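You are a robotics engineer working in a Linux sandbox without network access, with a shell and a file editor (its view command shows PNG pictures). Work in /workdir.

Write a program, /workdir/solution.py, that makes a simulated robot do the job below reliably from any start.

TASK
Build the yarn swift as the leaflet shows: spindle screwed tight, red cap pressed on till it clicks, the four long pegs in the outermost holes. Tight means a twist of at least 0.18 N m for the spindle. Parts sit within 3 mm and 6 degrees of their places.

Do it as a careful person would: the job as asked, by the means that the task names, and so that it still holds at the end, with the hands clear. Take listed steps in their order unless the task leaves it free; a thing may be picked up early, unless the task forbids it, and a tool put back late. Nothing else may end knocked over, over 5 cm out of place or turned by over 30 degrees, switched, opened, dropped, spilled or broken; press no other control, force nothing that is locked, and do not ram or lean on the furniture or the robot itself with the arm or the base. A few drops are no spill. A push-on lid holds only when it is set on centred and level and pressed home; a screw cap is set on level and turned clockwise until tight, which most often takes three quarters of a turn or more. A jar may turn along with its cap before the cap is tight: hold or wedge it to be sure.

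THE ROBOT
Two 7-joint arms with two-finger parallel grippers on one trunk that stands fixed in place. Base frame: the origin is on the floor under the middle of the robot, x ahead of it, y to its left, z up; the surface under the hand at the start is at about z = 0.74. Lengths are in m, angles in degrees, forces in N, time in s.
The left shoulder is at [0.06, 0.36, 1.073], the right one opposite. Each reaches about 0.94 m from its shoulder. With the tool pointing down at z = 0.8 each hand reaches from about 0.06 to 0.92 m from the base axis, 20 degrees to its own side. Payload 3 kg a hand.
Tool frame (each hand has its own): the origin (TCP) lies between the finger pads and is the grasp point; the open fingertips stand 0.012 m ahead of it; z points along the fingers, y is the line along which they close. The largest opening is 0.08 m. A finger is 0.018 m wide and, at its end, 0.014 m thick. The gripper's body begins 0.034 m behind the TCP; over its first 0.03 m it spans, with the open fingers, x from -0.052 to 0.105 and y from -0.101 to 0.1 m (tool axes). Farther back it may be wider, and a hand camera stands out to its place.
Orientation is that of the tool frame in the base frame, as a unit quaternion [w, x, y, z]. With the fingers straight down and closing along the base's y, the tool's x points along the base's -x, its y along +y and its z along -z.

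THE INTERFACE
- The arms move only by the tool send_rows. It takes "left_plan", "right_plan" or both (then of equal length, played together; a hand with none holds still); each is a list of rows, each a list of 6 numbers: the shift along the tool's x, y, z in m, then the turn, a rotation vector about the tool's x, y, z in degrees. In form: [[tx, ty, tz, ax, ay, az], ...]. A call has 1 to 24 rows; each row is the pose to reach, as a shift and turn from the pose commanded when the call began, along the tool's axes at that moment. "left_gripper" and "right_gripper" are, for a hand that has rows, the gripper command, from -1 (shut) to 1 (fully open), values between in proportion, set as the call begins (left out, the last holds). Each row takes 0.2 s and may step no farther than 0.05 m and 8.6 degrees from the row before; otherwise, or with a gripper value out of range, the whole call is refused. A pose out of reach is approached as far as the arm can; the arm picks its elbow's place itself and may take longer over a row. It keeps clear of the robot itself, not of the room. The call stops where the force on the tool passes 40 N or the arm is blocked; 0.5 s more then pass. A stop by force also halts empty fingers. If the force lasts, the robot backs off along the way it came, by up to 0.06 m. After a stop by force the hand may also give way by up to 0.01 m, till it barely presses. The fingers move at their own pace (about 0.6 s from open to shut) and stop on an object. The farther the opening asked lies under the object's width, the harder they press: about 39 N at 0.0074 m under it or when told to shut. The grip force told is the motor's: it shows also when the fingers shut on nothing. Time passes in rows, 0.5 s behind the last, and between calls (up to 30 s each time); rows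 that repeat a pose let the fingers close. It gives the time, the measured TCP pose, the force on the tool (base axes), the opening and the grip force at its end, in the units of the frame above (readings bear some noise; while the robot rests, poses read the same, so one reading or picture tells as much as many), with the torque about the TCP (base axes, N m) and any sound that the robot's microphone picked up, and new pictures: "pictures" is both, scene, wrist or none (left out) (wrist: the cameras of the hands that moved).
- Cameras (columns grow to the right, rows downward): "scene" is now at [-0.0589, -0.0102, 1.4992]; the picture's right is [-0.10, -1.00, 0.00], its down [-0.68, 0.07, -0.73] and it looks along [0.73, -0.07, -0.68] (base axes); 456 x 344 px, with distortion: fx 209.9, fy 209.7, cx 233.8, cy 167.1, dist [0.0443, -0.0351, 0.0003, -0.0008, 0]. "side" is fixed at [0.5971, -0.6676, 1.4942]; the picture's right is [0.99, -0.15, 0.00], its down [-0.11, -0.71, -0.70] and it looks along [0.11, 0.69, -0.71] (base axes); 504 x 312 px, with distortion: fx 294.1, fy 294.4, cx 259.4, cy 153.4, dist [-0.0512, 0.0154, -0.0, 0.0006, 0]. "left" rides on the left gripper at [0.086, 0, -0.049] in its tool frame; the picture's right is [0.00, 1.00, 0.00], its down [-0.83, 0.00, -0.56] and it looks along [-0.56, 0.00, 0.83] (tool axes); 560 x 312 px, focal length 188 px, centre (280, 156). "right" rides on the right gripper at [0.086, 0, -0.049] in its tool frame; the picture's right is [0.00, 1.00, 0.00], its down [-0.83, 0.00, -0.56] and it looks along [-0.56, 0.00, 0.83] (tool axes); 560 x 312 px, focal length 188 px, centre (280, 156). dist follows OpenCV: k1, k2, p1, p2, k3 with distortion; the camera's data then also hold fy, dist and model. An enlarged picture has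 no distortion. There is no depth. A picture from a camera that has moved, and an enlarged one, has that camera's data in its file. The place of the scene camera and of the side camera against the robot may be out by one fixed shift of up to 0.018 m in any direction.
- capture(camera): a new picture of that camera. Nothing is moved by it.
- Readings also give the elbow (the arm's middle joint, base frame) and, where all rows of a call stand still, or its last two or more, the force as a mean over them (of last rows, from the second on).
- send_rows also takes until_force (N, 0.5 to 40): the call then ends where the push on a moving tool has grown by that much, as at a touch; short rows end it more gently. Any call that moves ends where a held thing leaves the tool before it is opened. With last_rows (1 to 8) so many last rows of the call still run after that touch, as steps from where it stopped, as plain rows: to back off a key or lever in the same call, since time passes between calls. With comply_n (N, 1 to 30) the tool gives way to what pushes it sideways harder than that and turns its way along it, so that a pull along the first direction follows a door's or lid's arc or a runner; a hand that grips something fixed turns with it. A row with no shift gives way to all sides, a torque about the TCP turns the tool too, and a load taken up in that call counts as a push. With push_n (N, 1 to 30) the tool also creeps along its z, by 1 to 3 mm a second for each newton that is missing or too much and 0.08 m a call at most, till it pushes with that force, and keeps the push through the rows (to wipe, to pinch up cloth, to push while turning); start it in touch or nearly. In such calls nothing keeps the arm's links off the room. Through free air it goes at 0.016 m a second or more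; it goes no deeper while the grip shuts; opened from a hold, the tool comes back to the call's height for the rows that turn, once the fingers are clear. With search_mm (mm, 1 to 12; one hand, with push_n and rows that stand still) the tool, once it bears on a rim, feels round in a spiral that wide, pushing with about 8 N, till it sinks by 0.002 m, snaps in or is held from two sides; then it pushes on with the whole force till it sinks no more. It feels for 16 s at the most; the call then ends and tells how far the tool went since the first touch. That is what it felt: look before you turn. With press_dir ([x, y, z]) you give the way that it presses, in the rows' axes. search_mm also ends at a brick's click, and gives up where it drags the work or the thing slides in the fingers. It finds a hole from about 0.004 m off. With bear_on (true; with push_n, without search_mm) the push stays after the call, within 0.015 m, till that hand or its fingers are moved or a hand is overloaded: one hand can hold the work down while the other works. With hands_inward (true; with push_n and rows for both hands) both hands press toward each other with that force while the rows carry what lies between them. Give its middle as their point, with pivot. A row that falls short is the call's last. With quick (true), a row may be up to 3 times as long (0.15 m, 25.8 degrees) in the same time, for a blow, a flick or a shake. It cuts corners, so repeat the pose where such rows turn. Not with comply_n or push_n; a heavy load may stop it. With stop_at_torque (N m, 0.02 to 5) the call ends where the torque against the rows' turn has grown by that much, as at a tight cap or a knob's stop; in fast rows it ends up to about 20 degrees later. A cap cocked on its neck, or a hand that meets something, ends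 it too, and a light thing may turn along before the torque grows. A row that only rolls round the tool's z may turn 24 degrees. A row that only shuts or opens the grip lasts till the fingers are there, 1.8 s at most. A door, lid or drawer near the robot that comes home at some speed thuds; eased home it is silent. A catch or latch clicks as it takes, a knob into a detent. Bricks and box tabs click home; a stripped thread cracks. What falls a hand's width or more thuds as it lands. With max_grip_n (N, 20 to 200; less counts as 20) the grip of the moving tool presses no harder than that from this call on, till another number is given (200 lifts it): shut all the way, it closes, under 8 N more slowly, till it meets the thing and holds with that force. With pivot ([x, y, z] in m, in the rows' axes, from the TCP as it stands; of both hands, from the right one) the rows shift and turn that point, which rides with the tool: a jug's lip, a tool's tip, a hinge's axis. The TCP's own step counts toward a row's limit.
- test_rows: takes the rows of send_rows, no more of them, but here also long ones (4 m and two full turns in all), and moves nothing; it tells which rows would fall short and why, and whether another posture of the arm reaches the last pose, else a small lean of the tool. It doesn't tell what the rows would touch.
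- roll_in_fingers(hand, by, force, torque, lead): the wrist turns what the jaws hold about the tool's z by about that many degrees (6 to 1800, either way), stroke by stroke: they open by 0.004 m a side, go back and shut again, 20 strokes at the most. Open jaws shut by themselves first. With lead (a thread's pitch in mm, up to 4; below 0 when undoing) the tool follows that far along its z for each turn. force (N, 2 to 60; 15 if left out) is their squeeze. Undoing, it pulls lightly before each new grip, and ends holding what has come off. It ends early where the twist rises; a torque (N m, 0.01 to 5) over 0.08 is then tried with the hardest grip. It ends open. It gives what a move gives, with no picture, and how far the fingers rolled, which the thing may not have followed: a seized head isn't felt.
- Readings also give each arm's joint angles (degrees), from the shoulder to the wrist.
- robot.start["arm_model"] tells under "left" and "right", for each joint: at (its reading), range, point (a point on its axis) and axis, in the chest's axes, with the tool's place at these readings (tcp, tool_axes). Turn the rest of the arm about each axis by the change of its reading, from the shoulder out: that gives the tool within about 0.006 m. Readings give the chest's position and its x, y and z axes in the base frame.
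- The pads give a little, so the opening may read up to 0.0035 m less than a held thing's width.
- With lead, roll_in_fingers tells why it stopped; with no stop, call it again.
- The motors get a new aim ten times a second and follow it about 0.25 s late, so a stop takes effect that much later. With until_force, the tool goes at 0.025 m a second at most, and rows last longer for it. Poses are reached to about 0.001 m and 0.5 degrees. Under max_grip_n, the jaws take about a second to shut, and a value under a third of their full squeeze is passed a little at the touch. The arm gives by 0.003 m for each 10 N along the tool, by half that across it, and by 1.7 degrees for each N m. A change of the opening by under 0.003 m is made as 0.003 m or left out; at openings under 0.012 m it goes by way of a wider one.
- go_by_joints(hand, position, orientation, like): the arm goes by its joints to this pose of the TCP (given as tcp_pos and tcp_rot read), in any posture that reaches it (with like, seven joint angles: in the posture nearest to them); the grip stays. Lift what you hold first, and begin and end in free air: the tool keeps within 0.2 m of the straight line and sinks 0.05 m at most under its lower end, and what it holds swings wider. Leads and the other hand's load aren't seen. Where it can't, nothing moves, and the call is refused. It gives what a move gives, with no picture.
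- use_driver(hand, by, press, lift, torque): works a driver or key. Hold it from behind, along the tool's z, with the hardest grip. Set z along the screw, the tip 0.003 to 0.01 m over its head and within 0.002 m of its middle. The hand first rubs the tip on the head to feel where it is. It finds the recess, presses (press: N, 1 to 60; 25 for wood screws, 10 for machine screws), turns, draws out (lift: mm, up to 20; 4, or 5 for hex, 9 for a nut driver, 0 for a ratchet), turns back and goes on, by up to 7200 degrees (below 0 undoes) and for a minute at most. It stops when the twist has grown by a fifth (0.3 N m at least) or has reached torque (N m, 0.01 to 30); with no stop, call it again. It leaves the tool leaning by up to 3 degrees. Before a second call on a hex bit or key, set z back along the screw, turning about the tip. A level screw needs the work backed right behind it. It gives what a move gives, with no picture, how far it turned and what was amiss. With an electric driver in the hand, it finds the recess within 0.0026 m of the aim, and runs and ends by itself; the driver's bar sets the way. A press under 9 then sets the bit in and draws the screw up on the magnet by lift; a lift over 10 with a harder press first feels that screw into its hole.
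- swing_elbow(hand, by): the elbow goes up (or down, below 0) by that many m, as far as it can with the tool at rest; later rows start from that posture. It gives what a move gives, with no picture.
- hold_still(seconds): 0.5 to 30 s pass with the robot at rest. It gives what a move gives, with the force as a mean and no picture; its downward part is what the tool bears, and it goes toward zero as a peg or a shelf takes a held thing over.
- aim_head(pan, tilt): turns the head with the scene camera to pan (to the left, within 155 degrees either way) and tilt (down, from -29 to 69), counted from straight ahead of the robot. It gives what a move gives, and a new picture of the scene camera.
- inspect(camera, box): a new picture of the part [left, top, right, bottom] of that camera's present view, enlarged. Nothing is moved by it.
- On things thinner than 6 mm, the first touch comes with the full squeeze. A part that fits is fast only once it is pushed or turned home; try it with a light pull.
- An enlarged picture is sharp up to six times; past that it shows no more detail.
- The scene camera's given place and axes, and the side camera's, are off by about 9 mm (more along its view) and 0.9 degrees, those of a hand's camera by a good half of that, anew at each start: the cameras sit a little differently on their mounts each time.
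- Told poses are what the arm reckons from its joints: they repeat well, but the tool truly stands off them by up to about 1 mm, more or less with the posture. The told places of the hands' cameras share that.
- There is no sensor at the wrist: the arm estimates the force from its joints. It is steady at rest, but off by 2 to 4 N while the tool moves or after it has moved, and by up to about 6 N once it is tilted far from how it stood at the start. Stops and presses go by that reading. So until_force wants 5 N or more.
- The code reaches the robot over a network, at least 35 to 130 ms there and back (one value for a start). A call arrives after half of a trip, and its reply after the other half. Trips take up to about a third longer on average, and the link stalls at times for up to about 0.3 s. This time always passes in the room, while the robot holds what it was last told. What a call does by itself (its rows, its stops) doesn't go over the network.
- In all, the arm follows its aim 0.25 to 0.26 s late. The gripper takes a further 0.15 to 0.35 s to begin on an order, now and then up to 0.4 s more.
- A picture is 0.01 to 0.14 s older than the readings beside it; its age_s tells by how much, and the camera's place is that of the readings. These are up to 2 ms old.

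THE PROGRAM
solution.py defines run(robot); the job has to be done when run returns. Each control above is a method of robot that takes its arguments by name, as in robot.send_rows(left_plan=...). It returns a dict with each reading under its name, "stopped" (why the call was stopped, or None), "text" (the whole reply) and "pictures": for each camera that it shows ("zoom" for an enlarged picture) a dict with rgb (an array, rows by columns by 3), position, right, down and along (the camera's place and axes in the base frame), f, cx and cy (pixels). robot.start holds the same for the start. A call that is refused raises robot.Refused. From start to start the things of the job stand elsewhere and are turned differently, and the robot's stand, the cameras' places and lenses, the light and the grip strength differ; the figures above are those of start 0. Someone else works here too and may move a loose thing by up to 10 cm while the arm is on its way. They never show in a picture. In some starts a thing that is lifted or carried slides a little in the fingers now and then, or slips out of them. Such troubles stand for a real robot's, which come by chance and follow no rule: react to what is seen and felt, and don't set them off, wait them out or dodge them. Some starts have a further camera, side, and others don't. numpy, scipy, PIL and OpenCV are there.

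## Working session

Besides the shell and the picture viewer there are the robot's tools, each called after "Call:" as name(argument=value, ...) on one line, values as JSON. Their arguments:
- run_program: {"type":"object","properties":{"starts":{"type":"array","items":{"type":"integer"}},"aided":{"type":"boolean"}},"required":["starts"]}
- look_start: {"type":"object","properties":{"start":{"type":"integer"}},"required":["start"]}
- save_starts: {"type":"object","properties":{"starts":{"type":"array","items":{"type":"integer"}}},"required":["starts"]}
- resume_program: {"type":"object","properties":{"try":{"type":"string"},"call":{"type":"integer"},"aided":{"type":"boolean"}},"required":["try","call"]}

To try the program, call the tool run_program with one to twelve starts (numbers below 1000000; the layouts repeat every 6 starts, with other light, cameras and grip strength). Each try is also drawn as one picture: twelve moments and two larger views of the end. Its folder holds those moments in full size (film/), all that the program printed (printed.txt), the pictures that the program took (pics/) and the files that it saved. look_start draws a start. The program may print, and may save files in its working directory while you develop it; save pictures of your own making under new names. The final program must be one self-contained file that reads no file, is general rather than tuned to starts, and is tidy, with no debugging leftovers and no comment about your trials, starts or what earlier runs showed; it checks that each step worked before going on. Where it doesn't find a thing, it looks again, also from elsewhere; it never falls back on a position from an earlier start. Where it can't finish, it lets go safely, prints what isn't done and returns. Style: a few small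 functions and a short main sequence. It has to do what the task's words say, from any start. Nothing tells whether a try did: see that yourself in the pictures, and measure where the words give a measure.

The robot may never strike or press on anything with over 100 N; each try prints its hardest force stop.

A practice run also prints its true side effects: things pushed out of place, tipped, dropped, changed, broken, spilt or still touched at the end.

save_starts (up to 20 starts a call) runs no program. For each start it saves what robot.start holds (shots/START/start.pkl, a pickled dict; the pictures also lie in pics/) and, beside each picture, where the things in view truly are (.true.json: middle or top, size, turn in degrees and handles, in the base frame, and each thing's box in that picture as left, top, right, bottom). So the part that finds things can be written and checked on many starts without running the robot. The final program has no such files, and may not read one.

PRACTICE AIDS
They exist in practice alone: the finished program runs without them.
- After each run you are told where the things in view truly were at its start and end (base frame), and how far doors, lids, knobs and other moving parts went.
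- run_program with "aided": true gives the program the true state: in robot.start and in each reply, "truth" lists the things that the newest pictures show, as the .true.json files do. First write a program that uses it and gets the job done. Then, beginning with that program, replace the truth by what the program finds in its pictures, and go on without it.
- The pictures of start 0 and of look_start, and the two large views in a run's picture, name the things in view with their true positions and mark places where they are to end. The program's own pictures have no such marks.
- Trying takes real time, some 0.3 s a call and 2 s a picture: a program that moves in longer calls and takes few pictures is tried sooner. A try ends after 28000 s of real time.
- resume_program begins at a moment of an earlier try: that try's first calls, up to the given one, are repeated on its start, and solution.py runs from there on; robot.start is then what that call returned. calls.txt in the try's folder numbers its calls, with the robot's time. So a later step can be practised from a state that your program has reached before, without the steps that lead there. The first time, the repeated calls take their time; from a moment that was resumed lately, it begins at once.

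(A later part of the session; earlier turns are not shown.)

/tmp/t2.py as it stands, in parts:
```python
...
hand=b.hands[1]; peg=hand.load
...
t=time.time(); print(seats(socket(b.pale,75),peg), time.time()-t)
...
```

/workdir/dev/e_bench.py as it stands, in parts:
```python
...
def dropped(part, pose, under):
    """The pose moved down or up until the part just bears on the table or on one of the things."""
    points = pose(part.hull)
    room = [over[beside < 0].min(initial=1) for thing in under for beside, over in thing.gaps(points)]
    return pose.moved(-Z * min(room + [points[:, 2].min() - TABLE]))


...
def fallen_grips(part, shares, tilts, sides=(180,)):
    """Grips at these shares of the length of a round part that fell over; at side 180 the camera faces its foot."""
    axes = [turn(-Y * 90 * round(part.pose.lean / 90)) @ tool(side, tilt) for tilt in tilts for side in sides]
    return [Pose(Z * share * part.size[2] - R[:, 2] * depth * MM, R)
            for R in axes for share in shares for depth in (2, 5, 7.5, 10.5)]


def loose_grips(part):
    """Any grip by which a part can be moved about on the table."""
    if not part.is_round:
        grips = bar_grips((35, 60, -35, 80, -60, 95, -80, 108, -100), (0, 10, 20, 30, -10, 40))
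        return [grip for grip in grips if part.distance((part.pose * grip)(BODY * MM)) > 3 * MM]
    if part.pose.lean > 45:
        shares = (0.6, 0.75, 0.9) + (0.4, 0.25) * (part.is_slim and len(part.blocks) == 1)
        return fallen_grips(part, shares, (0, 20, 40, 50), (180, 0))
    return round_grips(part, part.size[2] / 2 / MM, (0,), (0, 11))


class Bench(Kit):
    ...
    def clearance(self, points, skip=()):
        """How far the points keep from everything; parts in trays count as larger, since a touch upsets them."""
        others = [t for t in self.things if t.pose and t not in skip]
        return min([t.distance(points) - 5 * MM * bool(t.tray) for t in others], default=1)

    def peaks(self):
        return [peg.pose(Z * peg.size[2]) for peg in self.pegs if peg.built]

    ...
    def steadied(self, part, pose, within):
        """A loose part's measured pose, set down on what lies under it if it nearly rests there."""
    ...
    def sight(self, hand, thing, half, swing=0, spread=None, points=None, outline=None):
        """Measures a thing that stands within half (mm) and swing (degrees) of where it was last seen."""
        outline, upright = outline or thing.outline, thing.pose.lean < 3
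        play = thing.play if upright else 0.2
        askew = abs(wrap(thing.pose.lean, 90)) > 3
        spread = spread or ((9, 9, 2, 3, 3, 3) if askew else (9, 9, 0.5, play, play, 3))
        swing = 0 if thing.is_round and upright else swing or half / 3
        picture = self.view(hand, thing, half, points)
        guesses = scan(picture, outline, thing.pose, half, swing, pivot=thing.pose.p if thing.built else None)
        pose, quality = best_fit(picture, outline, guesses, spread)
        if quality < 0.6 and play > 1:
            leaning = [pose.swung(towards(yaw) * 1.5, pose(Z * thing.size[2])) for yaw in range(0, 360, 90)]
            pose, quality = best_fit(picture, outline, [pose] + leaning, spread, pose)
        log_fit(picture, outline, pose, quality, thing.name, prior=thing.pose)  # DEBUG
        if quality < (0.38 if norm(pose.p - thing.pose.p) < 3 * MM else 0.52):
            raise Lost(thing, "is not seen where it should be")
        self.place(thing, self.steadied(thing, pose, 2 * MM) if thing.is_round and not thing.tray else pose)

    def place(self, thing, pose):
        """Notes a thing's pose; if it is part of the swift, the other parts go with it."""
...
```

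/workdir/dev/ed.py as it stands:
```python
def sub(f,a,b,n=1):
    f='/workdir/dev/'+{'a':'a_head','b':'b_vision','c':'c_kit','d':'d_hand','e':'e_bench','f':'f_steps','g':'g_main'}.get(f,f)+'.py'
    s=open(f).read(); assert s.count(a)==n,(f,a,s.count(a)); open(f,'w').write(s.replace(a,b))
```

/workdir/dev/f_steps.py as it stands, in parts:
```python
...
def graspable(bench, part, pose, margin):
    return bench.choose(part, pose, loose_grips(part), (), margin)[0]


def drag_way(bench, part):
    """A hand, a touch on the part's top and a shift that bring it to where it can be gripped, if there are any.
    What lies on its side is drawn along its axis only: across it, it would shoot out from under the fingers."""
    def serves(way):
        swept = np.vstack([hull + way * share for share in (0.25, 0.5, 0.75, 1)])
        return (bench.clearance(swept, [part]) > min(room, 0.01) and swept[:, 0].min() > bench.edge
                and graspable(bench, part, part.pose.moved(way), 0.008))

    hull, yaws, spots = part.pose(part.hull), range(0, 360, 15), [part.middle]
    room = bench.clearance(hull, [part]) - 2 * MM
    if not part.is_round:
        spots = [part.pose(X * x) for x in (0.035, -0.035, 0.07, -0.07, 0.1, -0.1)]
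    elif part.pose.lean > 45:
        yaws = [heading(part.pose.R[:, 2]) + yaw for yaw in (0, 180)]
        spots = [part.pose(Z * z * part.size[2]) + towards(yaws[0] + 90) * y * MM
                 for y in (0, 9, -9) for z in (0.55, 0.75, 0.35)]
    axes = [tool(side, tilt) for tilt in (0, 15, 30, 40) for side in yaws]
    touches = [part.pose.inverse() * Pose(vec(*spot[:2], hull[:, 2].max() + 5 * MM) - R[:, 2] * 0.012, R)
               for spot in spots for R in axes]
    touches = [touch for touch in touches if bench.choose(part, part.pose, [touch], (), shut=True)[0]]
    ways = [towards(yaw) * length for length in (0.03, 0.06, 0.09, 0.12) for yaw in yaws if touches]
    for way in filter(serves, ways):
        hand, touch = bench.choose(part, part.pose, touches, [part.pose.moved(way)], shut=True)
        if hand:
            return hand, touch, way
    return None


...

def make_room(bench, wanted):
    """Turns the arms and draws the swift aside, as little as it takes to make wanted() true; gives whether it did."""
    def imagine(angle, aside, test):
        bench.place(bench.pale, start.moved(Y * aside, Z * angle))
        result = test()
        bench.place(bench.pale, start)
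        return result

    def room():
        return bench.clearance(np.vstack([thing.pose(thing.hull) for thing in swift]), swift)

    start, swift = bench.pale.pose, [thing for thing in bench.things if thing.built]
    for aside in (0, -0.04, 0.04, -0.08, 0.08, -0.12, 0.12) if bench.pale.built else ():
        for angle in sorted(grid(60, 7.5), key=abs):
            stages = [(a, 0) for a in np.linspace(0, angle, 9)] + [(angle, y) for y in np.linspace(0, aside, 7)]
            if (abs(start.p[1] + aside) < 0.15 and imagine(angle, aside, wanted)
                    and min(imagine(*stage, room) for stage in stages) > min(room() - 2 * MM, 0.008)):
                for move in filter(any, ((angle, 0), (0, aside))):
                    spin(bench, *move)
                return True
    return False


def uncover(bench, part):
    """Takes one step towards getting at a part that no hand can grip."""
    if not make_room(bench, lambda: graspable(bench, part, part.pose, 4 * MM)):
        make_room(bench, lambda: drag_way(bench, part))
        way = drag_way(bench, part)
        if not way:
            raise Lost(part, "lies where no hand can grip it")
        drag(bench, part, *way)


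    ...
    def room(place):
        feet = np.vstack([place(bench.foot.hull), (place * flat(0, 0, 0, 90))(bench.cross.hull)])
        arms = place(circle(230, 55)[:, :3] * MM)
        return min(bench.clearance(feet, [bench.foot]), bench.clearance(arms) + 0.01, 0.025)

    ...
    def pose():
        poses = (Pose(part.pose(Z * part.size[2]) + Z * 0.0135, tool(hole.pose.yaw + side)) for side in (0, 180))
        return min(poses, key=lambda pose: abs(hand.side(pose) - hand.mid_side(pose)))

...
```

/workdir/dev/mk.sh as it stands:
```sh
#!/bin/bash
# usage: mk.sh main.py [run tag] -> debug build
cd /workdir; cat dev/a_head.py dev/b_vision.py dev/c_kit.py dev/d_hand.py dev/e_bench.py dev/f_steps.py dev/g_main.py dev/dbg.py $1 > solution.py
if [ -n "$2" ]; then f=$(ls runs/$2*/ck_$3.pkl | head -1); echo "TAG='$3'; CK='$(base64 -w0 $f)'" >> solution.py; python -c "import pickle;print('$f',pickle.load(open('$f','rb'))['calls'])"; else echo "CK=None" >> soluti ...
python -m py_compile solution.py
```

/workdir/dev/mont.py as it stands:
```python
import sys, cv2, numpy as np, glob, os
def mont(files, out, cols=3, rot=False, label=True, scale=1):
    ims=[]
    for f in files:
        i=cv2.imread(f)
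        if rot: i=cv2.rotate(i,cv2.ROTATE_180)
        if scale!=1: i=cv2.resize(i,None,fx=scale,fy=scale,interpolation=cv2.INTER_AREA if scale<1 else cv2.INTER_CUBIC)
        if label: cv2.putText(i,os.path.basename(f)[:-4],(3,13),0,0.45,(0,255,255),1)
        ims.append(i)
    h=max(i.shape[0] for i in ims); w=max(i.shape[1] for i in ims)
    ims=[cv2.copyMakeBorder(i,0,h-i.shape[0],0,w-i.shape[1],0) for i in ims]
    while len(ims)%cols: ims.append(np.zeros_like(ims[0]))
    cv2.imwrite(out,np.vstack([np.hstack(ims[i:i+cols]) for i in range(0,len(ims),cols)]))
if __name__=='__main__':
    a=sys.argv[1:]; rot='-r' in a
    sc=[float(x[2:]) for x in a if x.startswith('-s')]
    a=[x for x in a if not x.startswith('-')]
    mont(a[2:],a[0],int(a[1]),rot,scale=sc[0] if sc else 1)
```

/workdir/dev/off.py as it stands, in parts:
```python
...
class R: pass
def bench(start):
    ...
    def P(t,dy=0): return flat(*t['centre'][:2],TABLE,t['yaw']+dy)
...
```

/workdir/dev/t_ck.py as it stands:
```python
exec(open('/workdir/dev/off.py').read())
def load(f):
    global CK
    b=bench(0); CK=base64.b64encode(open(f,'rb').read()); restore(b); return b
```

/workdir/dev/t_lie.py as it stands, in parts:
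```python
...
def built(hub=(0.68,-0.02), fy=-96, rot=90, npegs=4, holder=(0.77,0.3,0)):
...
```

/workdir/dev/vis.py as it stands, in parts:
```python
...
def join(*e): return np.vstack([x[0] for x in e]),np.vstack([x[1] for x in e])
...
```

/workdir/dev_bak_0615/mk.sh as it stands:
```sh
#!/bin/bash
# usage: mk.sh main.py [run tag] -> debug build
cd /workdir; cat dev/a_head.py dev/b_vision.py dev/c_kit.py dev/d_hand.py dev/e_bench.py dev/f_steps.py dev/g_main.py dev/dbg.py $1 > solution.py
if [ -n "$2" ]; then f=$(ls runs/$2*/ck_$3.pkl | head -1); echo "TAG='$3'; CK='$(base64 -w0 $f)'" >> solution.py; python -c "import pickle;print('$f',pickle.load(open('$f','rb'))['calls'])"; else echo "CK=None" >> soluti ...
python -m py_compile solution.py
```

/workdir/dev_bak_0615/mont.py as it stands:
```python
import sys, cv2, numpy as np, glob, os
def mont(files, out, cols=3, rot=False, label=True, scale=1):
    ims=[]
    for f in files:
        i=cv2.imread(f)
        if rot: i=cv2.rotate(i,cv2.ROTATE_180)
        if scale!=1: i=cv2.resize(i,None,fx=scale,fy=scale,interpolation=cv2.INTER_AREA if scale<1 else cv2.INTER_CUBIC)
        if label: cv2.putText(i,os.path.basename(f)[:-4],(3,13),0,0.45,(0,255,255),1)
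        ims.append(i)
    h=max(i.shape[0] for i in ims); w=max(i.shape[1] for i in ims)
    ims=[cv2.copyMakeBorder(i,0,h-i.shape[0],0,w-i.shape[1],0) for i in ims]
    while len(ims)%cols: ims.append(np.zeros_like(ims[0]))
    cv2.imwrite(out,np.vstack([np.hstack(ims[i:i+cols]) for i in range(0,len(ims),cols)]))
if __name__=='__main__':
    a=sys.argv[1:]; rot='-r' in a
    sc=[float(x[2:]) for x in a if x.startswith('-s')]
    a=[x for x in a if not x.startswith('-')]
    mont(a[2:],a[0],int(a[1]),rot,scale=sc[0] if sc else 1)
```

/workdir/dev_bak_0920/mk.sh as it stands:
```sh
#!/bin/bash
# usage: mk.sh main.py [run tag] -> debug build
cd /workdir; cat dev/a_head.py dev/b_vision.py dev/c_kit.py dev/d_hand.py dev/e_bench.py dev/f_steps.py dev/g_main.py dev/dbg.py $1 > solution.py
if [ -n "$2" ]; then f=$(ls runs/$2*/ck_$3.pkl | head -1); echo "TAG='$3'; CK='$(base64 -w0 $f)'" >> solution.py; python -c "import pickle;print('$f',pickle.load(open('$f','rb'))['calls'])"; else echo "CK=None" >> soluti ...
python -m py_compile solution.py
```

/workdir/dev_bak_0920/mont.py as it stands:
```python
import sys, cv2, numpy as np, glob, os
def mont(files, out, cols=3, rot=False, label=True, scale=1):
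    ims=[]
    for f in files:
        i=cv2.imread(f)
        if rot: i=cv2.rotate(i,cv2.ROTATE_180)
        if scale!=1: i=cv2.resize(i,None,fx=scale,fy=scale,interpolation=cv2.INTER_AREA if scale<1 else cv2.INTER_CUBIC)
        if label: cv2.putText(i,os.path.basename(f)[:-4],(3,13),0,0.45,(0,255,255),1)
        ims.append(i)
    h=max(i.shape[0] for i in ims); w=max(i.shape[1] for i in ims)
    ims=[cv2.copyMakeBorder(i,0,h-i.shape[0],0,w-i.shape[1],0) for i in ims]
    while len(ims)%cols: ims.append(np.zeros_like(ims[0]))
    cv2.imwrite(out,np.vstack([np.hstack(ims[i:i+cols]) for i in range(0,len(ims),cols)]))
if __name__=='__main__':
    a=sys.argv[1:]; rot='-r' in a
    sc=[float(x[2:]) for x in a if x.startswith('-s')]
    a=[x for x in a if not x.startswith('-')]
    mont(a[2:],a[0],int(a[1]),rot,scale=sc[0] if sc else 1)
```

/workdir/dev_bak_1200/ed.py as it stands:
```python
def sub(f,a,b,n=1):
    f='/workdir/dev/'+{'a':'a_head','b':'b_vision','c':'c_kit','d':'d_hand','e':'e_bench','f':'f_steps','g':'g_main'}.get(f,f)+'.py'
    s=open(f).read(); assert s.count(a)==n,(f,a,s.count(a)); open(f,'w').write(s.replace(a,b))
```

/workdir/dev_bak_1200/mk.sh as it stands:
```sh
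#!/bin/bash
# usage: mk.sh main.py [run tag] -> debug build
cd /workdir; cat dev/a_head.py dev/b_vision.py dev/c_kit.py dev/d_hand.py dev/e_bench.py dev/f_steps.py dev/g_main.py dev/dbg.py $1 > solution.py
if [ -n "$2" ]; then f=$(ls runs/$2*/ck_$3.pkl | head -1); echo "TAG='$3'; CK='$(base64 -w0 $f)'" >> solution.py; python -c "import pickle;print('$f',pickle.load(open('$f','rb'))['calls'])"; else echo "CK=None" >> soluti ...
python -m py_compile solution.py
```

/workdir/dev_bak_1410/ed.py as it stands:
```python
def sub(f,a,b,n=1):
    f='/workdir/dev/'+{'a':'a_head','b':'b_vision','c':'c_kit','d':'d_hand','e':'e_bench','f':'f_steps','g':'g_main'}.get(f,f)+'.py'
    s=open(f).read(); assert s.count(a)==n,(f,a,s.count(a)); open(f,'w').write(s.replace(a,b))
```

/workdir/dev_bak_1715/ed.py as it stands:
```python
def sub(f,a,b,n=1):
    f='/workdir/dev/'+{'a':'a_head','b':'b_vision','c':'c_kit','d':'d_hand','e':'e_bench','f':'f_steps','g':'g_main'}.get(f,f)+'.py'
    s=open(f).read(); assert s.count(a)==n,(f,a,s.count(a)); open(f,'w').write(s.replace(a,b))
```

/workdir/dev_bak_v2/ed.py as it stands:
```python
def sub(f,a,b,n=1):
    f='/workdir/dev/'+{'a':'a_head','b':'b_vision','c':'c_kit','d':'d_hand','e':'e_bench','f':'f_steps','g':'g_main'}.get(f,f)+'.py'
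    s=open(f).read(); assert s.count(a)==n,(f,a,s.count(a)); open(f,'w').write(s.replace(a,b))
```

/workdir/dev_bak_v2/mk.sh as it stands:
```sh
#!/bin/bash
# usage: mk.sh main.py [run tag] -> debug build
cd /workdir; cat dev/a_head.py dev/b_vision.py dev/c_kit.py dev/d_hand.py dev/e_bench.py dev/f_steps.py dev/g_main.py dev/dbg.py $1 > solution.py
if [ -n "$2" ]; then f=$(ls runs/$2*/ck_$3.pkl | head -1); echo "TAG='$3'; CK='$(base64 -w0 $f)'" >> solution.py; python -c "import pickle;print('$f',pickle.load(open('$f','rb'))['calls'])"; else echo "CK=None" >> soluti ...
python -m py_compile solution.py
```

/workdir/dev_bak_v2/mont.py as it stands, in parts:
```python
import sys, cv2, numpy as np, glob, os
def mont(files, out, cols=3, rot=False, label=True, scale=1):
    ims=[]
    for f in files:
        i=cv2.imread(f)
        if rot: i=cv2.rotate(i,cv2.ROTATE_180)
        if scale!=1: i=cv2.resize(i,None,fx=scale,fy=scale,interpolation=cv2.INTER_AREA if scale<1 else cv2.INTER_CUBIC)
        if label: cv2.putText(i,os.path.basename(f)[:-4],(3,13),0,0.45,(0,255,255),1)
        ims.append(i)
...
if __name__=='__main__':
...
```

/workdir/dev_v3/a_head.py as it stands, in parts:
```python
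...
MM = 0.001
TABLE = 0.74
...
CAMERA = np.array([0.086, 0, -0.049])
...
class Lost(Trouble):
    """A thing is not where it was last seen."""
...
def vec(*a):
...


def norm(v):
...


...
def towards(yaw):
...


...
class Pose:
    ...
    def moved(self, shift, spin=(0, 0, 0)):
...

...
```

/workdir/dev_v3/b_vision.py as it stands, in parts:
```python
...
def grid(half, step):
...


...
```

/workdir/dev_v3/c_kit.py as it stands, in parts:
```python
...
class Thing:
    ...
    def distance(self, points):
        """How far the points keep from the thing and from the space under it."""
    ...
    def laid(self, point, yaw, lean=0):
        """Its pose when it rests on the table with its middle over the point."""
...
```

View /workdir/runs/091_start60/film.png

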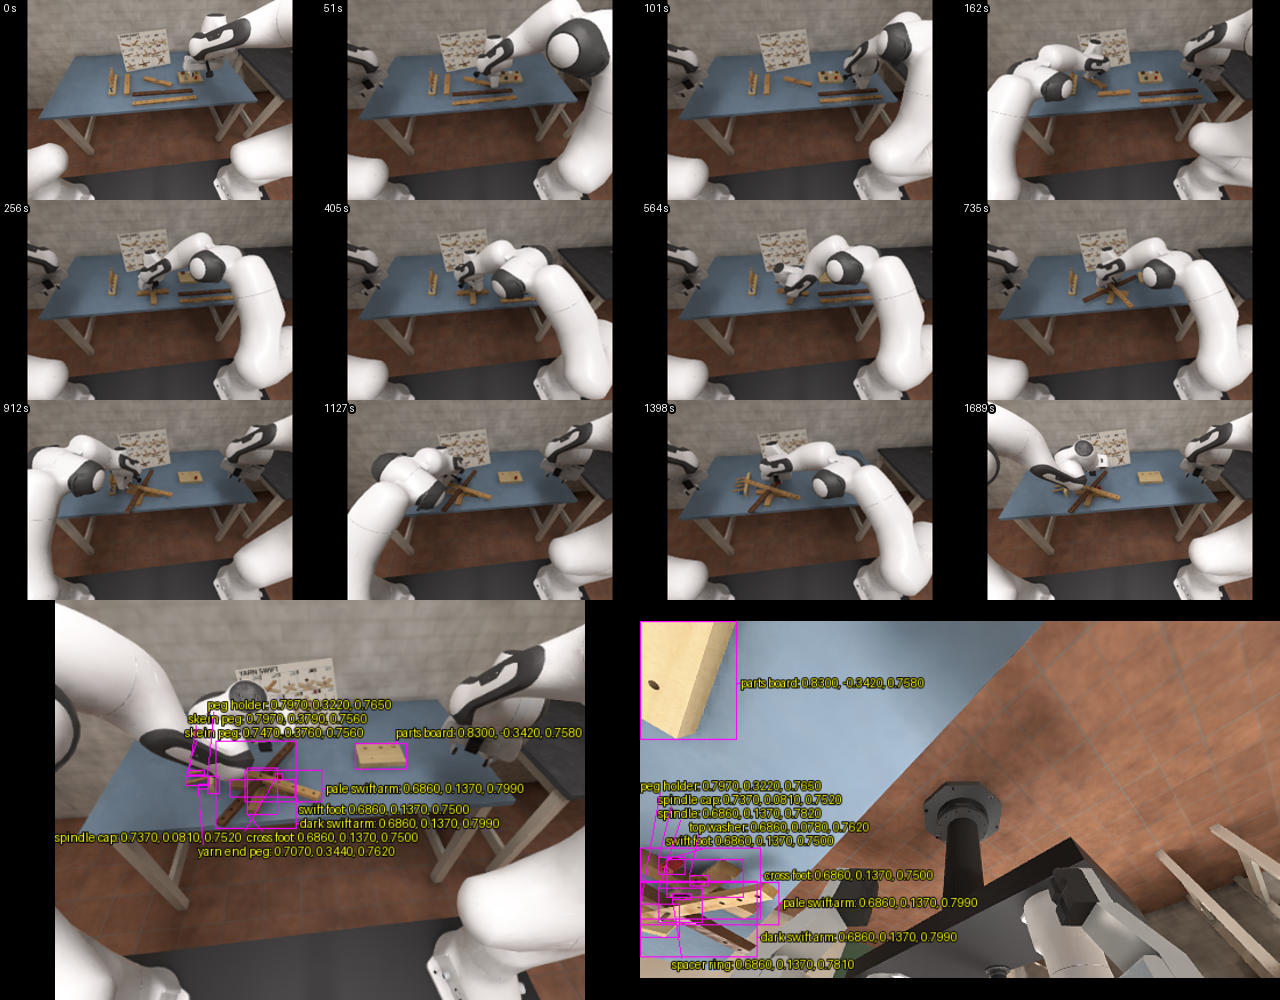

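```bash
cd /workdir; for f in runs/*/printed.txt; do n=$(grep -c "slipped out" $f); if [ $n -gt 0 ]; then echo "$(basename $(dirname $f)): $(grep 'slipped out' $f | cut -d: -f1 | tr '\n' ';') $(grep 'left the tool' $f | sed -E 's/ F=.*//' | tr -s ' ' | tr '\n' ';' | cut -c1-150)"; fi; done | awk '{k=$1; sub(/^[0-9]+_/,"",k); key=k $2 $3 $4; if(!(key in seen)){seen[key]=1; print}}'
```

```text
035_start4: stack_arm; 
036_start0: stack_arm; 
044_start9: set_peg; 
048_start10: cross_feet; 
048_start14: stack_arm; 
050_start6: cross foot; 
053_start3: clear the dark arm away; 
053_start5: cross foot; 
057_start4: clear the dark arm away; 
058_start0: spindle set in;dark arm; 
058_start1: clear the dark arm away; 
058_start4: cross foot; 
059_start0: cross foot; 
061_start20: dark arm; 
062_start28: skein pegs; 
064_start42: spacer ring;skein pegs; 
064_start45: skein pegs; 
065_start47: pale arm; 
065_start49: bearing washer;dark arm; 
075_start52: clear the dark arm away;top washer;top washer; 
075_start55: spindle set in; 
077_start55: skein pegs; 
081_start64: clear the dark arm away;yarn end peg; 
081_start66: swift foot; 
081_start67: dark arm; 
087_start65: clear the pale arm away;clear the pale arm away; 
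```

```bash
cd /workdir; cat > /tmp/t3.py <<'EOF'
exec(open('/workdir/dev/t_ck.py').read())
b=load('/workdir/runs/091_start60/ck_trouble574.pkl')
swift=[t for t in b.things if t.built]
hull=np.vstack([t.pose(t.hull) for t in swift])
print([(t.name,round(t.distance(hull)/MM,1)) for t in b.things if not t.built])
EOF
python /tmp/t3.py; python dev/mont.py pics/a.png 3 runs/091_start60/fit010.jpg runs/091_start60/fit011.jpg runs/091_start60/fit021.jpg runs/091_start60/fit042.jpg runs/091_start60/fit049.jpg runs/091_start60/fit147.jpg; cat dev/t_lie2.py
```

```text
[('parts board', np.float64(150.5)), ('peg holder', np.float64(32.7)), ('top washer', np.float64(-8.1)), ('red cap', np.float64(277.7)), ('skein peg 1', np.float64(63.3)), ('skein peg 2', np.float64(34.9)), ('skein peg 3', np.float64(43.4)), ('skein peg 4', np.float64(73.0)), ('yarn end peg', np.float64(97.4))]
exec(open('/workdir/dev/t_lie.py').read().split("def rich")[0])
LOG=[]
def spin(bench,angle,aside=0):
    LOG.append('s%.0f/%.0f'%(angle,aside/MM)); bench.place(bench.pale,bench.pale.pose.moved(Y*aside,Z*angle))
def drag(bench,part,hand,touch,way):
    LOG.append('d%.0f'%(norm(way)/MM)); part.pose=part.pose.moved(way)
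def one(seed):
    rng=np.random.default_rng(seed); LOG.clear(); t0=time.time()
    kind=seed%3
    hub=(0.68,rng.choice([-0.02,-0.02,0.02,0.044]))
    b=built(hub,rng.uniform(-104,-88),90 if kind<2 else 135,(4,3,0)[kind],(rng.uniform(0.69,0.82),rng.uniform(0.3,0.33)+max(0,hub[1])/2,rng.uniform(-12,32)))
    part=(b.blue,b.pegs[3],b.washer)[kind]
    a=(part.slot and (b.holder if kind<2 else b.board).pose*part.slot).p; c=vec(*hub,0)+Y*(0.075,0.21,0)[kind]; part.tray=None; part.built=False
    if kind==2: b.cap.built=False; b.cap.tray=b.board; b.cap.pose=b.board.pose*b.cap.slot
    while True:
        p=a+(c-a)*rng.uniform(0,1)+rng.normal(0,0.035,3); p[2]=TABLE
        part.pose=part.laid(p,rng.uniform(0,360),90*(kind<2))
        if p[0]>0.55 and all(t.distance(part.pose(part.hull))>0 for t in (b.holder,b.foot,b.cross,b.board)): break
    d=min(t.distance(part.pose(part.hull)) for t in (b.holder,b.foot,b.cross,b.board))
    ok=False; rel=wrap(heading(part.pose.R[:,2])-heading(p-vec(*hub,0)),180)
    try:
        for _ in range(4):
            if graspable(b,part,part.pose,2*MM): ok=True; break
            uncover(b,part)
    except Trouble: pass
    return kind,ok,norm((p-vec(*hub,0))[:2]),d,rel,list(LOG),time.time()-t0,seed
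if __name__=='__main__':
    with Pool() as P: R=P.map(one,range(int(sys.argv[1])),1)
    for kind in range(3):
        r=[x for x in R if x[0]==kind]
        print(('blue','long','washer')[kind],len(r),'ok',sum(x[1] for x in r),'direct',sum(x[1] and not x[5] for x in r),'drags',sum(any(l[0]=='d' for l in x[5]) for x in r),'asides',sum(any(l[0]=='s' and not l.endswith('/0') for l in x[5]) for x in r),'max t %.0f'%max(x[6] for x in r))
        print('  fail',[(x[7],'%.0f'%(x[2]/MM),'%.0f'%(x[3]/MM),'%.0f'%x[4]) for x in sorted(r,key=lambda x:x[2]) if not x[1]])
        print('  multi',[(x[7],'%.0f'%(x[2]/MM),'%.0f'%(x[3]/MM),x[5]) for x in sorted(r,key=lambda x:x[2]) if x[1] and any(l[0]=='d' or not l.endswith('/0') for l in x[5])][:14])
```

View /workdir/pics/a.png

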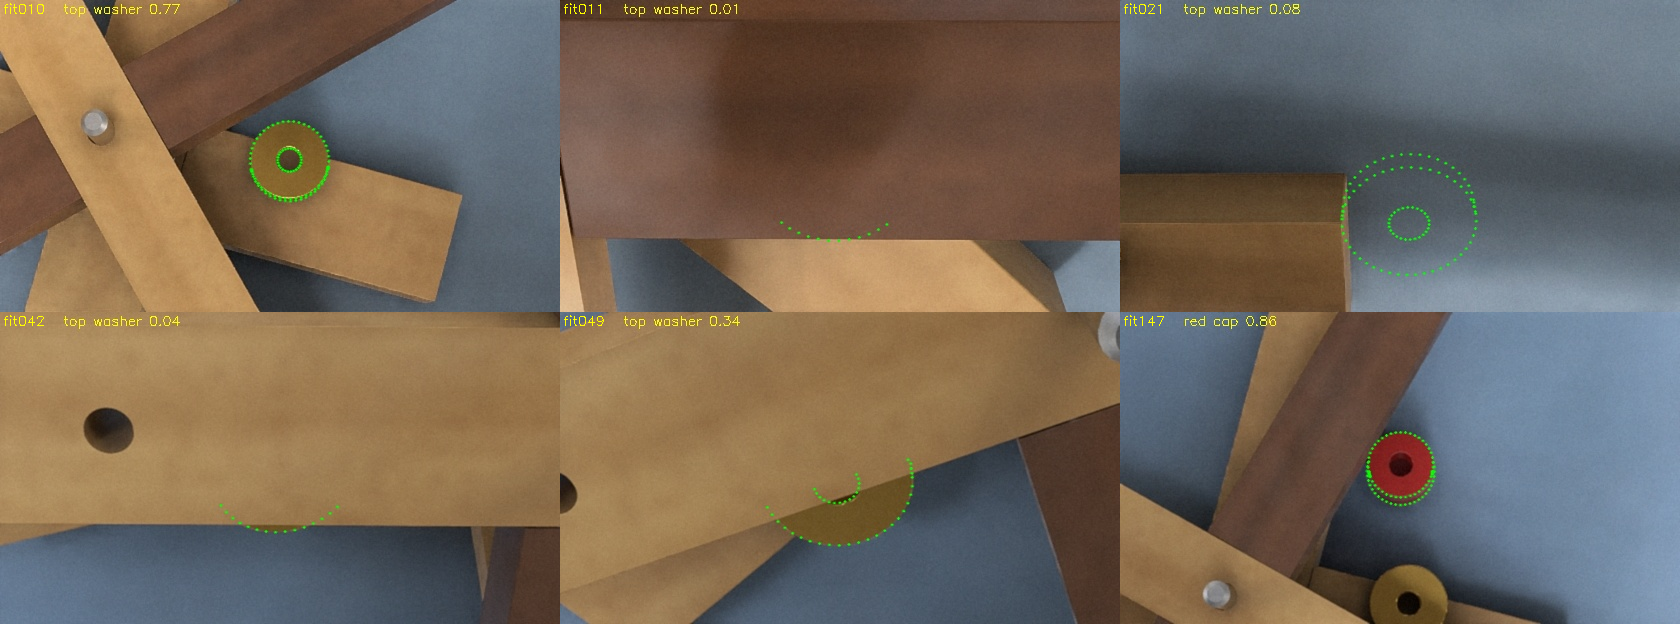

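```bash
cd /workdir; cat > /tmp/e4.py <<'EOF'
exec(open('/workdir/dev/ed.py').read())
sub('e','''    def peaks(self):
''','''    def passes(self, things, swept):
        """Whether these things can sweep over the points: they keep clear of each other thing, or get no nearer."""
        hull = np.vstack([thing.pose(thing.hull) for thing in things])
        return all(t.distance(swept) > min(t.distance(hull) - 2 * MM, 0.012) for t in self.things if t not in things)

    def peaks(self):
''')
sub('f','''        return (bench.clearance(swept, [part]) > min(room, 0.01) and swept[:, 0].min() > bench.edge
''','''        return (bench.passes([part], swept) and swept[:, 0].min() > bench.edge
''')
sub('f','''    room = bench.clearance(hull, [part]) - 2 * MM
''','')
sub('f','''def make_room(bench, wanted):
    """Turns the arms and draws the swift aside, as little as it takes to make wanted() true; gives whether it did."""
''','''def make_room(bench, wanted, asides):
    """Turns the arms and draws the swift aside, as little as it takes to make wanted() true; gives whether it did."""
''')
sub('f','''    def room():
        return bench.clearance(np.vstack([thing.pose(thing.hull) for thing in swift]), swift)
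''','''    def hull():
        return np.vstack([thing.pose(thing.hull) for thing in swift])
''')
sub('f','''    for aside in (0, -0.04, 0.04, -0.08, 0.08, -0.12, 0.12) if bench.pale.built else ():
''','''    for aside in asides if bench.pale.built else ():
''')
sub('f','''                    and min(imagine(*stage, room) for stage in stages) > min(room() - 2 * MM, 0.008)):
''','''                    and bench.passes(swift, np.vstack([imagine(*stage, hull) for stage in stages]))):
''')
sub('f','''    if not make_room(bench, lambda: graspable(bench, part, part.pose, 4 * MM)):
        make_room(bench, lambda: drag_way(bench, part))
''','''    rides = part.pose(part.hull)[:, 2].min() > TABLE + 0.01
    asides = [0] if rides else sorted(grid(0.12, 0.04), key=abs)
    if not make_room(bench, lambda: graspable(bench, part, part.pose, 4 * MM), asides):
        make_room(bench, lambda: drag_way(bench, part), asides)
''')
sub('e','''        if quality < (0.38 if norm(pose.p - thing.pose.p) < 3 * MM else 0.52):
            raise Lost(thing, "is not seen where it should be")
        self.place(thing, self.steadied(thing, pose, 2 * MM) if thing.is_round and not thing.tray else pose)
''','''        if quality > (0.38 if norm(pose.p - thing.pose.p) < 3 * MM else 0.52):
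            self.place(thing, self.steadied(thing, pose, 2 * MM) if thing.is_round and not thing.tray else pose)
        elif not self.covered(hand, thing):
            raise Lost(thing, "is not seen where it should be")

    def covered(self, hand, thing):
        """Whether one of the swift's arms lies between the camera and the thing."""
        ray = np.linspace(thing.middle, hand.pose(CAMERA), 30)
        return any(arm.built and ray[0, 2] < arm.pose.p[2] and arm.distance(ray) < 5 * MM for arm in self.rotor[:2])
''')
EOF
python /tmp/e4.py; grep -n -A4 "^def grid" dev/b_vision.py
cat > dev/t_lie3.py <<'EOF'
exec(open('/workdir/dev/t_lie.py').read().split("def rich")[0])
LOG=[]
def spin(bench,angle,aside=0):
    LOG.append('s%.0f/%.0f'%(angle,aside/MM)); bench.place(bench.pale,bench.pale.pose.moved(Y*aside,Z*angle))
def drag(bench,part,hand,touch,way):
    LOG.append('d%.0f'%(norm(way)/MM)); p=part.pose.moved(way); part.pose=dropped(part,p,[bench.foot,bench.cross])
NAMES=('washer','washer on foot','cap up','cap down','cap lying','cap on foot')
def one(seed):
    rng=np.random.default_rng(seed); LOG.clear(); t0=time.time()
    kind=seed%6
    hub=(0.68,rng.choice([-0.02,-0.02,0.02,0.044])); fy=rng.uniform(-104,-88)
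    b=built(hub,fy,fy+135,0,(rng.uniform(0.69,0.82),rng.uniform(0.3,0.33)+max(0,hub[1])/2,rng.uniform(-12,32)))
    part=b.washer if kind<2 else b.cap
    part.tray=None; part.built=False
    if kind<2: b.cap.built=False; b.cap.tray=b.board; b.cap.pose=b.board.pose*b.cap.slot
    while True:
        if kind in (1,5):
            p=vec(*hub,TABLE+0.02)+towards(fy+rng.choice([0,90,-90]))*rng.uniform(0.03,0.115)+vec(*rng.uniform(-.012,.012,2),0)
            part.pose=part.laid(p,0,0)
            if norm(p[:2]-hub)>0.033: break
        else:
            p=vec(*hub,TABLE)+towards(rng.uniform(-200,20))*rng.uniform(0.04,0.16)
            part.pose=part.laid(p,rng.uniform(0,360),(0,0,0,180,90)[kind])
            if p[0]>0.55 and all(t.distance(part.pose(part.hull))>0 for t in (b.holder,b.foot,b.cross,b.board)): break
    d=min(t.distance(part.pose(part.hull)) for t in (b.holder,b.foot,b.cross,b.board))
    ok=False
    try:
        for _ in range(4):
            if graspable(b,part,part.pose,2*MM): ok=True; break
            uncover(b,part)
    except Trouble: pass
    return kind,ok,norm((p-vec(*hub,0))[:2]),d,0,list(LOG),time.time()-t0,seed
if __name__=='__main__':
    with Pool() as P: R=P.map(one,range(int(sys.argv[1])),1)
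    for kind in range(6):
        r=[x for x in R if x[0]==kind]
        print(NAMES[kind],len(r),'ok',sum(x[1] for x in r),'direct',sum(x[1] and not x[5] for x in r),'drags',sum(any(l[0]=='d' for l in x[5]) for x in r),'asides',sum(any(l[0]=='s' and not l.endswith('/0') for l in x[5]) for x in r),'max t %.0f'%max(x[6] for x in r))
        print('  fail',[(x[7],'%.0f'%(x[2]/MM),'%.0f'%(x[3]/MM)) for x in sorted(r,key=lambda x:x[2]) if not x[1]])
        print('  multi',[('%.0f'%(x[2]/MM),' '.join(x[5])) for x in sorted(r,key=lambda x:x[2]) if x[1] and x[5]][:10])
EOF
nproc; time OMP_NUM_THREADS=1 timeout 550 python dev/t_lie3.py 90
```

```text
175:def grid(half, step):
176-    n = int(np.ceil(half / step))
177-    return np.arange(-n, n + 1) * step
178-
179-
2
washer 15 ok 13 direct 1 drags 3 asides 8 max t 14
  fail [(36, '57', '4'), (72, '109', '17')]
  multi [('118', 's-38/0 s0/40'), ('120', 's-22/0 s0/40'), ('121', 's15/0 s0/40'), ('121', 's30/0 s0/40'), ('129', 's-38/0 s0/40'), ('131', 's-38/0 s0/-80 d90'), ('148', 's-38/0'), ('149', 's30/0 d60'), ('149', 's0/40'), ('152', 's-22/0 s0/-120 d120')]
washer on foot 15 ok 6 direct 0 drags 6 asides 3 max t 3
  fail [(25, '38', '1'), (49, '39', '1'), (79, '41', '1'), (73, '43', '1'), (31, '43', '1'), (67, '63', '1'), (1, '74', '1'), (19, '98', '1'), (61, '127', '1')]
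  multi [('56', 's-8/0 d90 s-15/0 s0/40'), ('57', 's22/0 d120 s30/0'), ('90', 's-15/0 d90'), ('93', 's22/0 d90 s8/0 s0/-40'), ('94', 'd90 s-8/0'), ('108', 's-8/0 d90 s-30/0 s0/-40')]
cap up 15 ok 15 direct 0 drags 5 asides 13 max t 3
  fail []
  multi [('56', 's30/0 d120'), ('93', 's0/80'), ('94', 's-30/0 d90'), ('113', 's38/0 s0/40'), ('114', 's-38/0 s0/40'), ('116', 's-8/0 s0/40'), ('117', 's-8/0 s0/40'), ('119', 's-15/0 s0/40'), ('123', 's22/0 s0/40'), ('131', 's15/0 s0/40')]
cap down 15 ok 11 direct 1 drags 2 asides 5 max t 10
  fail [(39, '65', '10'), (45, '136', '20'), (9, '143', '8'), (3, '155', '38')]
  multi [('80', 's0/120 d30'), ('89', 's-45/0 s0/80'), ('105', 's22/0 s0/40'), ('131', 's-45/0'), ('137', 's60/0'), ('151', 's-22/0 s0/80 d30'), ('153', 's-45/0'), ('155', 's22/0'), ('159', 's-22/0'), ('159', 's38/0 s0/40')]
cap lying 15 ok 14 direct 0 drags 0 asides 9 max t 4
  fail [(22, '142', '29')]
  multi [('59', 's0/120'), ('78', 's-15/0 s0/80'), ('107', 's30/0 s0/40'), ('113', 's8/0 s0/80'), ('123', 's-8/0 s0/80'), ('123', 's0/40'), ('128', 's0/40'), ('130', 's30/0'), ('136', 's-22/0'), ('144', 's-38/0')]
cap on foot 15 ok 12 direct 5 drags 7 asides 1 max t 3
  fail [(59, '34', '1'), (29, '35', '1'), (71, '41', '1')]
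  multi [('52', 'd60 d90'), ('56', 'd60'), ('60', 'd60 s-15/0 s0/-40'), ('65', 'd30'), ('65', 'd30'), ('66', 'd30'), ('113', 'd30')]
real	1m15.085s
user	2m27.976s
sys	0m0.174s
```

```bash
cd /workdir; cat > /tmp/e5.py <<'EOF'
exec(open('/workdir/dev/ed.py').read())
sub('e','''        return fallen_grips(part, shares, (0, 20, 40, 50), (180, 0))
''','''        return fallen_grips(part, shares, (0, 20, 40, 50), range(180, -180, -180 if part.pose.lean < 135 else -30))
''')
EOF
python /tmp/e5.py
cat > /tmp/t4.py <<'EOF'
exec(open('/workdir/dev/t_lie3.py').read().split("if __name__")[0].replace("    ok=False\n","    ok=False; print(NAMES[kind],'hub',hub,'fy %.0f'%fy,'rel',(p-vec(*hub,0))[:2],'abs',p[:2],{t.name:round(t.distance(part.pose(part.hull))/MM) for t in (b.holder,b.foot,b.cross,b.board)})\n"))
for s in (72,45,9,3,22,61,19,1,67): print(one(s)[1:6])
EOF
OMP_NUM_THREADS=1 python /tmp/t4.py
```

```text
washer hub (0.68, np.float64(0.044)) fy -104 rel [-0.0724 -0.0812] abs [ 0.6076 -0.0372] {'peg holder': 265, 'swift foot': 17, 'cross foot': 62, 'parts board': 188}
(False, 0.10879694052257609, np.float64(0.01675614085149803), 0, [])
cap down hub (0.68, np.float64(0.044)) fy -96 rel [ 0.1191 -0.0648] abs [ 0.7991 -0.0208] {'peg holder': 325, 'swift foot': 92, 'cross foot': 20, 'parts board': 212}
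(False, 0.13553359653520533, np.float64(0.020135516537563656), 0, [])
cap down hub (0.68, np.float64(-0.02)) fy -99 rel [0.1432 0.0035] abs [ 0.8232 -0.0165] {'peg holder': 301, 'swift foot': 108, 'cross foot': 8, 'parts board': 217}
(True, 0.14324723790194616, np.float64(0.0077390004121513645), 0, ['s-15/0', 's0/80'])
cap down hub (0.68, np.float64(0.044)) fy -100 rel [ 0.1225 -0.0946] abs [ 0.8025 -0.0506] {'peg holder': 347, 'swift foot': 105, 'cross foot': 38, 'parts board': 182}
(True, 0.15475207058033183, np.float64(0.038446918058159474), 0, ['s-30/0', 's0/40'])
cap lying hub (0.68, np.float64(0.044)) fy -101 rel [0.1358 0.0423] abs [0.8158 0.0863] {'peg holder': 228, 'swift foot': 88, 'cross foot': 29, 'parts board': 315}
(False, 0.14218816838213574, np.float64(0.02935237982446841), 0, [])
washer on foot hub (0.68, np.float64(-0.02)) fy -92 rel [0.1267 0.0074] abs [ 0.8067 -0.0126] {'peg holder': 296, 'swift foot': 93, 'cross foot': 1, 'parts board': 220}
(False, 0.1268929963974502, np.float64(0.0010000000000000174), 0, [])
washer on foot hub (0.68, np.float64(0.02)) fy -89 rel [0.0978 0.0022] abs [0.7778 0.0222] {'peg holder': 252, 'swift foot': 64, 'cross foot': 1, 'parts board': 253}
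(False, 0.09780498066445817, np.float64(0.0010000000000000174), 0, [])
washer on foot hub (0.68, np.float64(-0.02)) fy -89 rel [ 0.0738 -0.0008] abs [ 0.7538 -0.0208] {'peg holder': 311, 'swift foot': 40, 'cross foot': 1, 'parts board': 210}
(False, 0.07383717373348597, np.float64(0.0010000000000000174), 0, [])
washer on foot hub (0.68, np.float64(0.044)) fy -102 rel [ 0.0606 -0.0173] abs [0.7406 0.0267] {'peg holder': 252, 'swift foot': 29, 'cross foot': 1, 'parts board': 257}
(False, 0.06302766827507898, np.float64(0.0010000000000000174), 0, [])
```

```bash
cd /workdir; dev/mk.sh /tmp/mB.py 087_start60 pale
```

```text
runs/087_start60/ck_pale.pkl 410
```

Call:
resume_program(try="087_start60", call=410, aided=true)

```text
start 60: the program ran to its end; ended at 1453 s after 309 calls; force stops 0; side effects: none; picture: runs/092_start60/film.png
truly, at the start (base frame, m): swift foot middle [0.806, -0.067, 0.75], turned -117.0 degrees; cross foot middle [0.804, 0.177, 0.75], turned 2.0 degrees; spacer ring middle [0.867, -0.288, 0.777], turned -92.0 degrees; bearing washer middle [0.865, -0.353, 0.774], turned -92.0 degrees; top washer middle [0.864, -0.408, 0.774], turned -92.0 degrees; dark swift arm middle [0.678, -0.097, 0.748], turned -90.0 degrees; pale swift arm middle [0.594, -0.103, 0.748], turned -88.0 degrees; skein peg middle [0.757, 0.283, 0.798], turned -87.0 degrees; skein peg middle [0.802, 0.285, 0.798], turned -87.0 degrees; skein peg middle [0.847, 0.287, 0.798], turned -87.0 degrees; skein peg middle [0.892, 0.289, 0.798], turned -87.0 degrees; yarn end peg middle [0.712, 0.281, 0.773], turned -87.0 degrees; spindle middle [0.796, -0.301, 0.786], turned -92.0 degrees; spindle cap middle [0.794, -0.381, 0.776], turned -92.0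 degrees; parts board middle [0.83, -0.342, 0.758], turned -92.0 degrees
truly, at the end (base frame, m): swift foot middle [0.687, -0.022, 0.75], turned -105.0 degrees; cross foot middle [0.687, -0.022, 0.75], turned -15.0 degrees; top washer middle [0.63, -0.133, 0.754], turned -45.0 degrees; dark swift arm middle [0.687, -0.022, 0.799], turned -87.0 degrees; pale swift arm middle [0.687, -0.022, 0.799], turned 4.0 degrees; skein peg middle [0.757, 0.283, 0.798], turned -87.0 degrees; skein peg middle [0.802, 0.285, 0.798], turned -87.0 degrees; skein peg middle [0.847, 0.287, 0.798], turned -87.0 degrees; skein peg middle [0.892, 0.289, 0.798], turned -87.0 degrees; yarn end peg middle [0.712, 0.281, 0.773], turned -87.0 degrees; spindle middle [0.687, -0.022, 0.782], turned -110.0 degrees; spindle cap middle [0.687, -0.022, 0.825], turned -117.0 degrees; peg holder middle [0.802, 0.285, 0.75], turned -87.0 degrees; parts board middle [0.83, -0.342, 0.758], turned -92.0 degrees; leaflet middle [1.112, 0.012, 0.873], turned -77.0 degrees
.6588 -0.0229 0.8313 yaw -150.20 lean 0.51) true [0.66, -0.023] bot 0.831 yaw -117.0 tilt 1
  fit 102 pale arm q=0.87 (0.6863 -0.0216 0.7912 yaw -176.07 lean 0.23) true [0.687, -0.022] bot 0.791 yaw 4.0 tilt 0
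   #717 t=1450 r p=[ 0.6887 -0.0217  0.825 ] F=[-2.1 -1.1  1.1] T=[-0.02, 0.01, 0.15] op=0.0241 {'push_n': 12.0} ['heard: snap']
   cap 0 -0.8 [-2.1 -1.1  1.1]
CAP True
CHECKPOINT cap 719
                                                                                                                                                                                                                                                                                                                                                                                                                                                                                                                                                                                                                                                                                                                                                                                                                                                                                                                                                                                                                                                                                                                                                                                                                                                                                                                                                                                                                                                                                                                                                                                                                                                                                                                                                                                                                                                                                                                                                                                                                                                                                                                                                                                    .
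```

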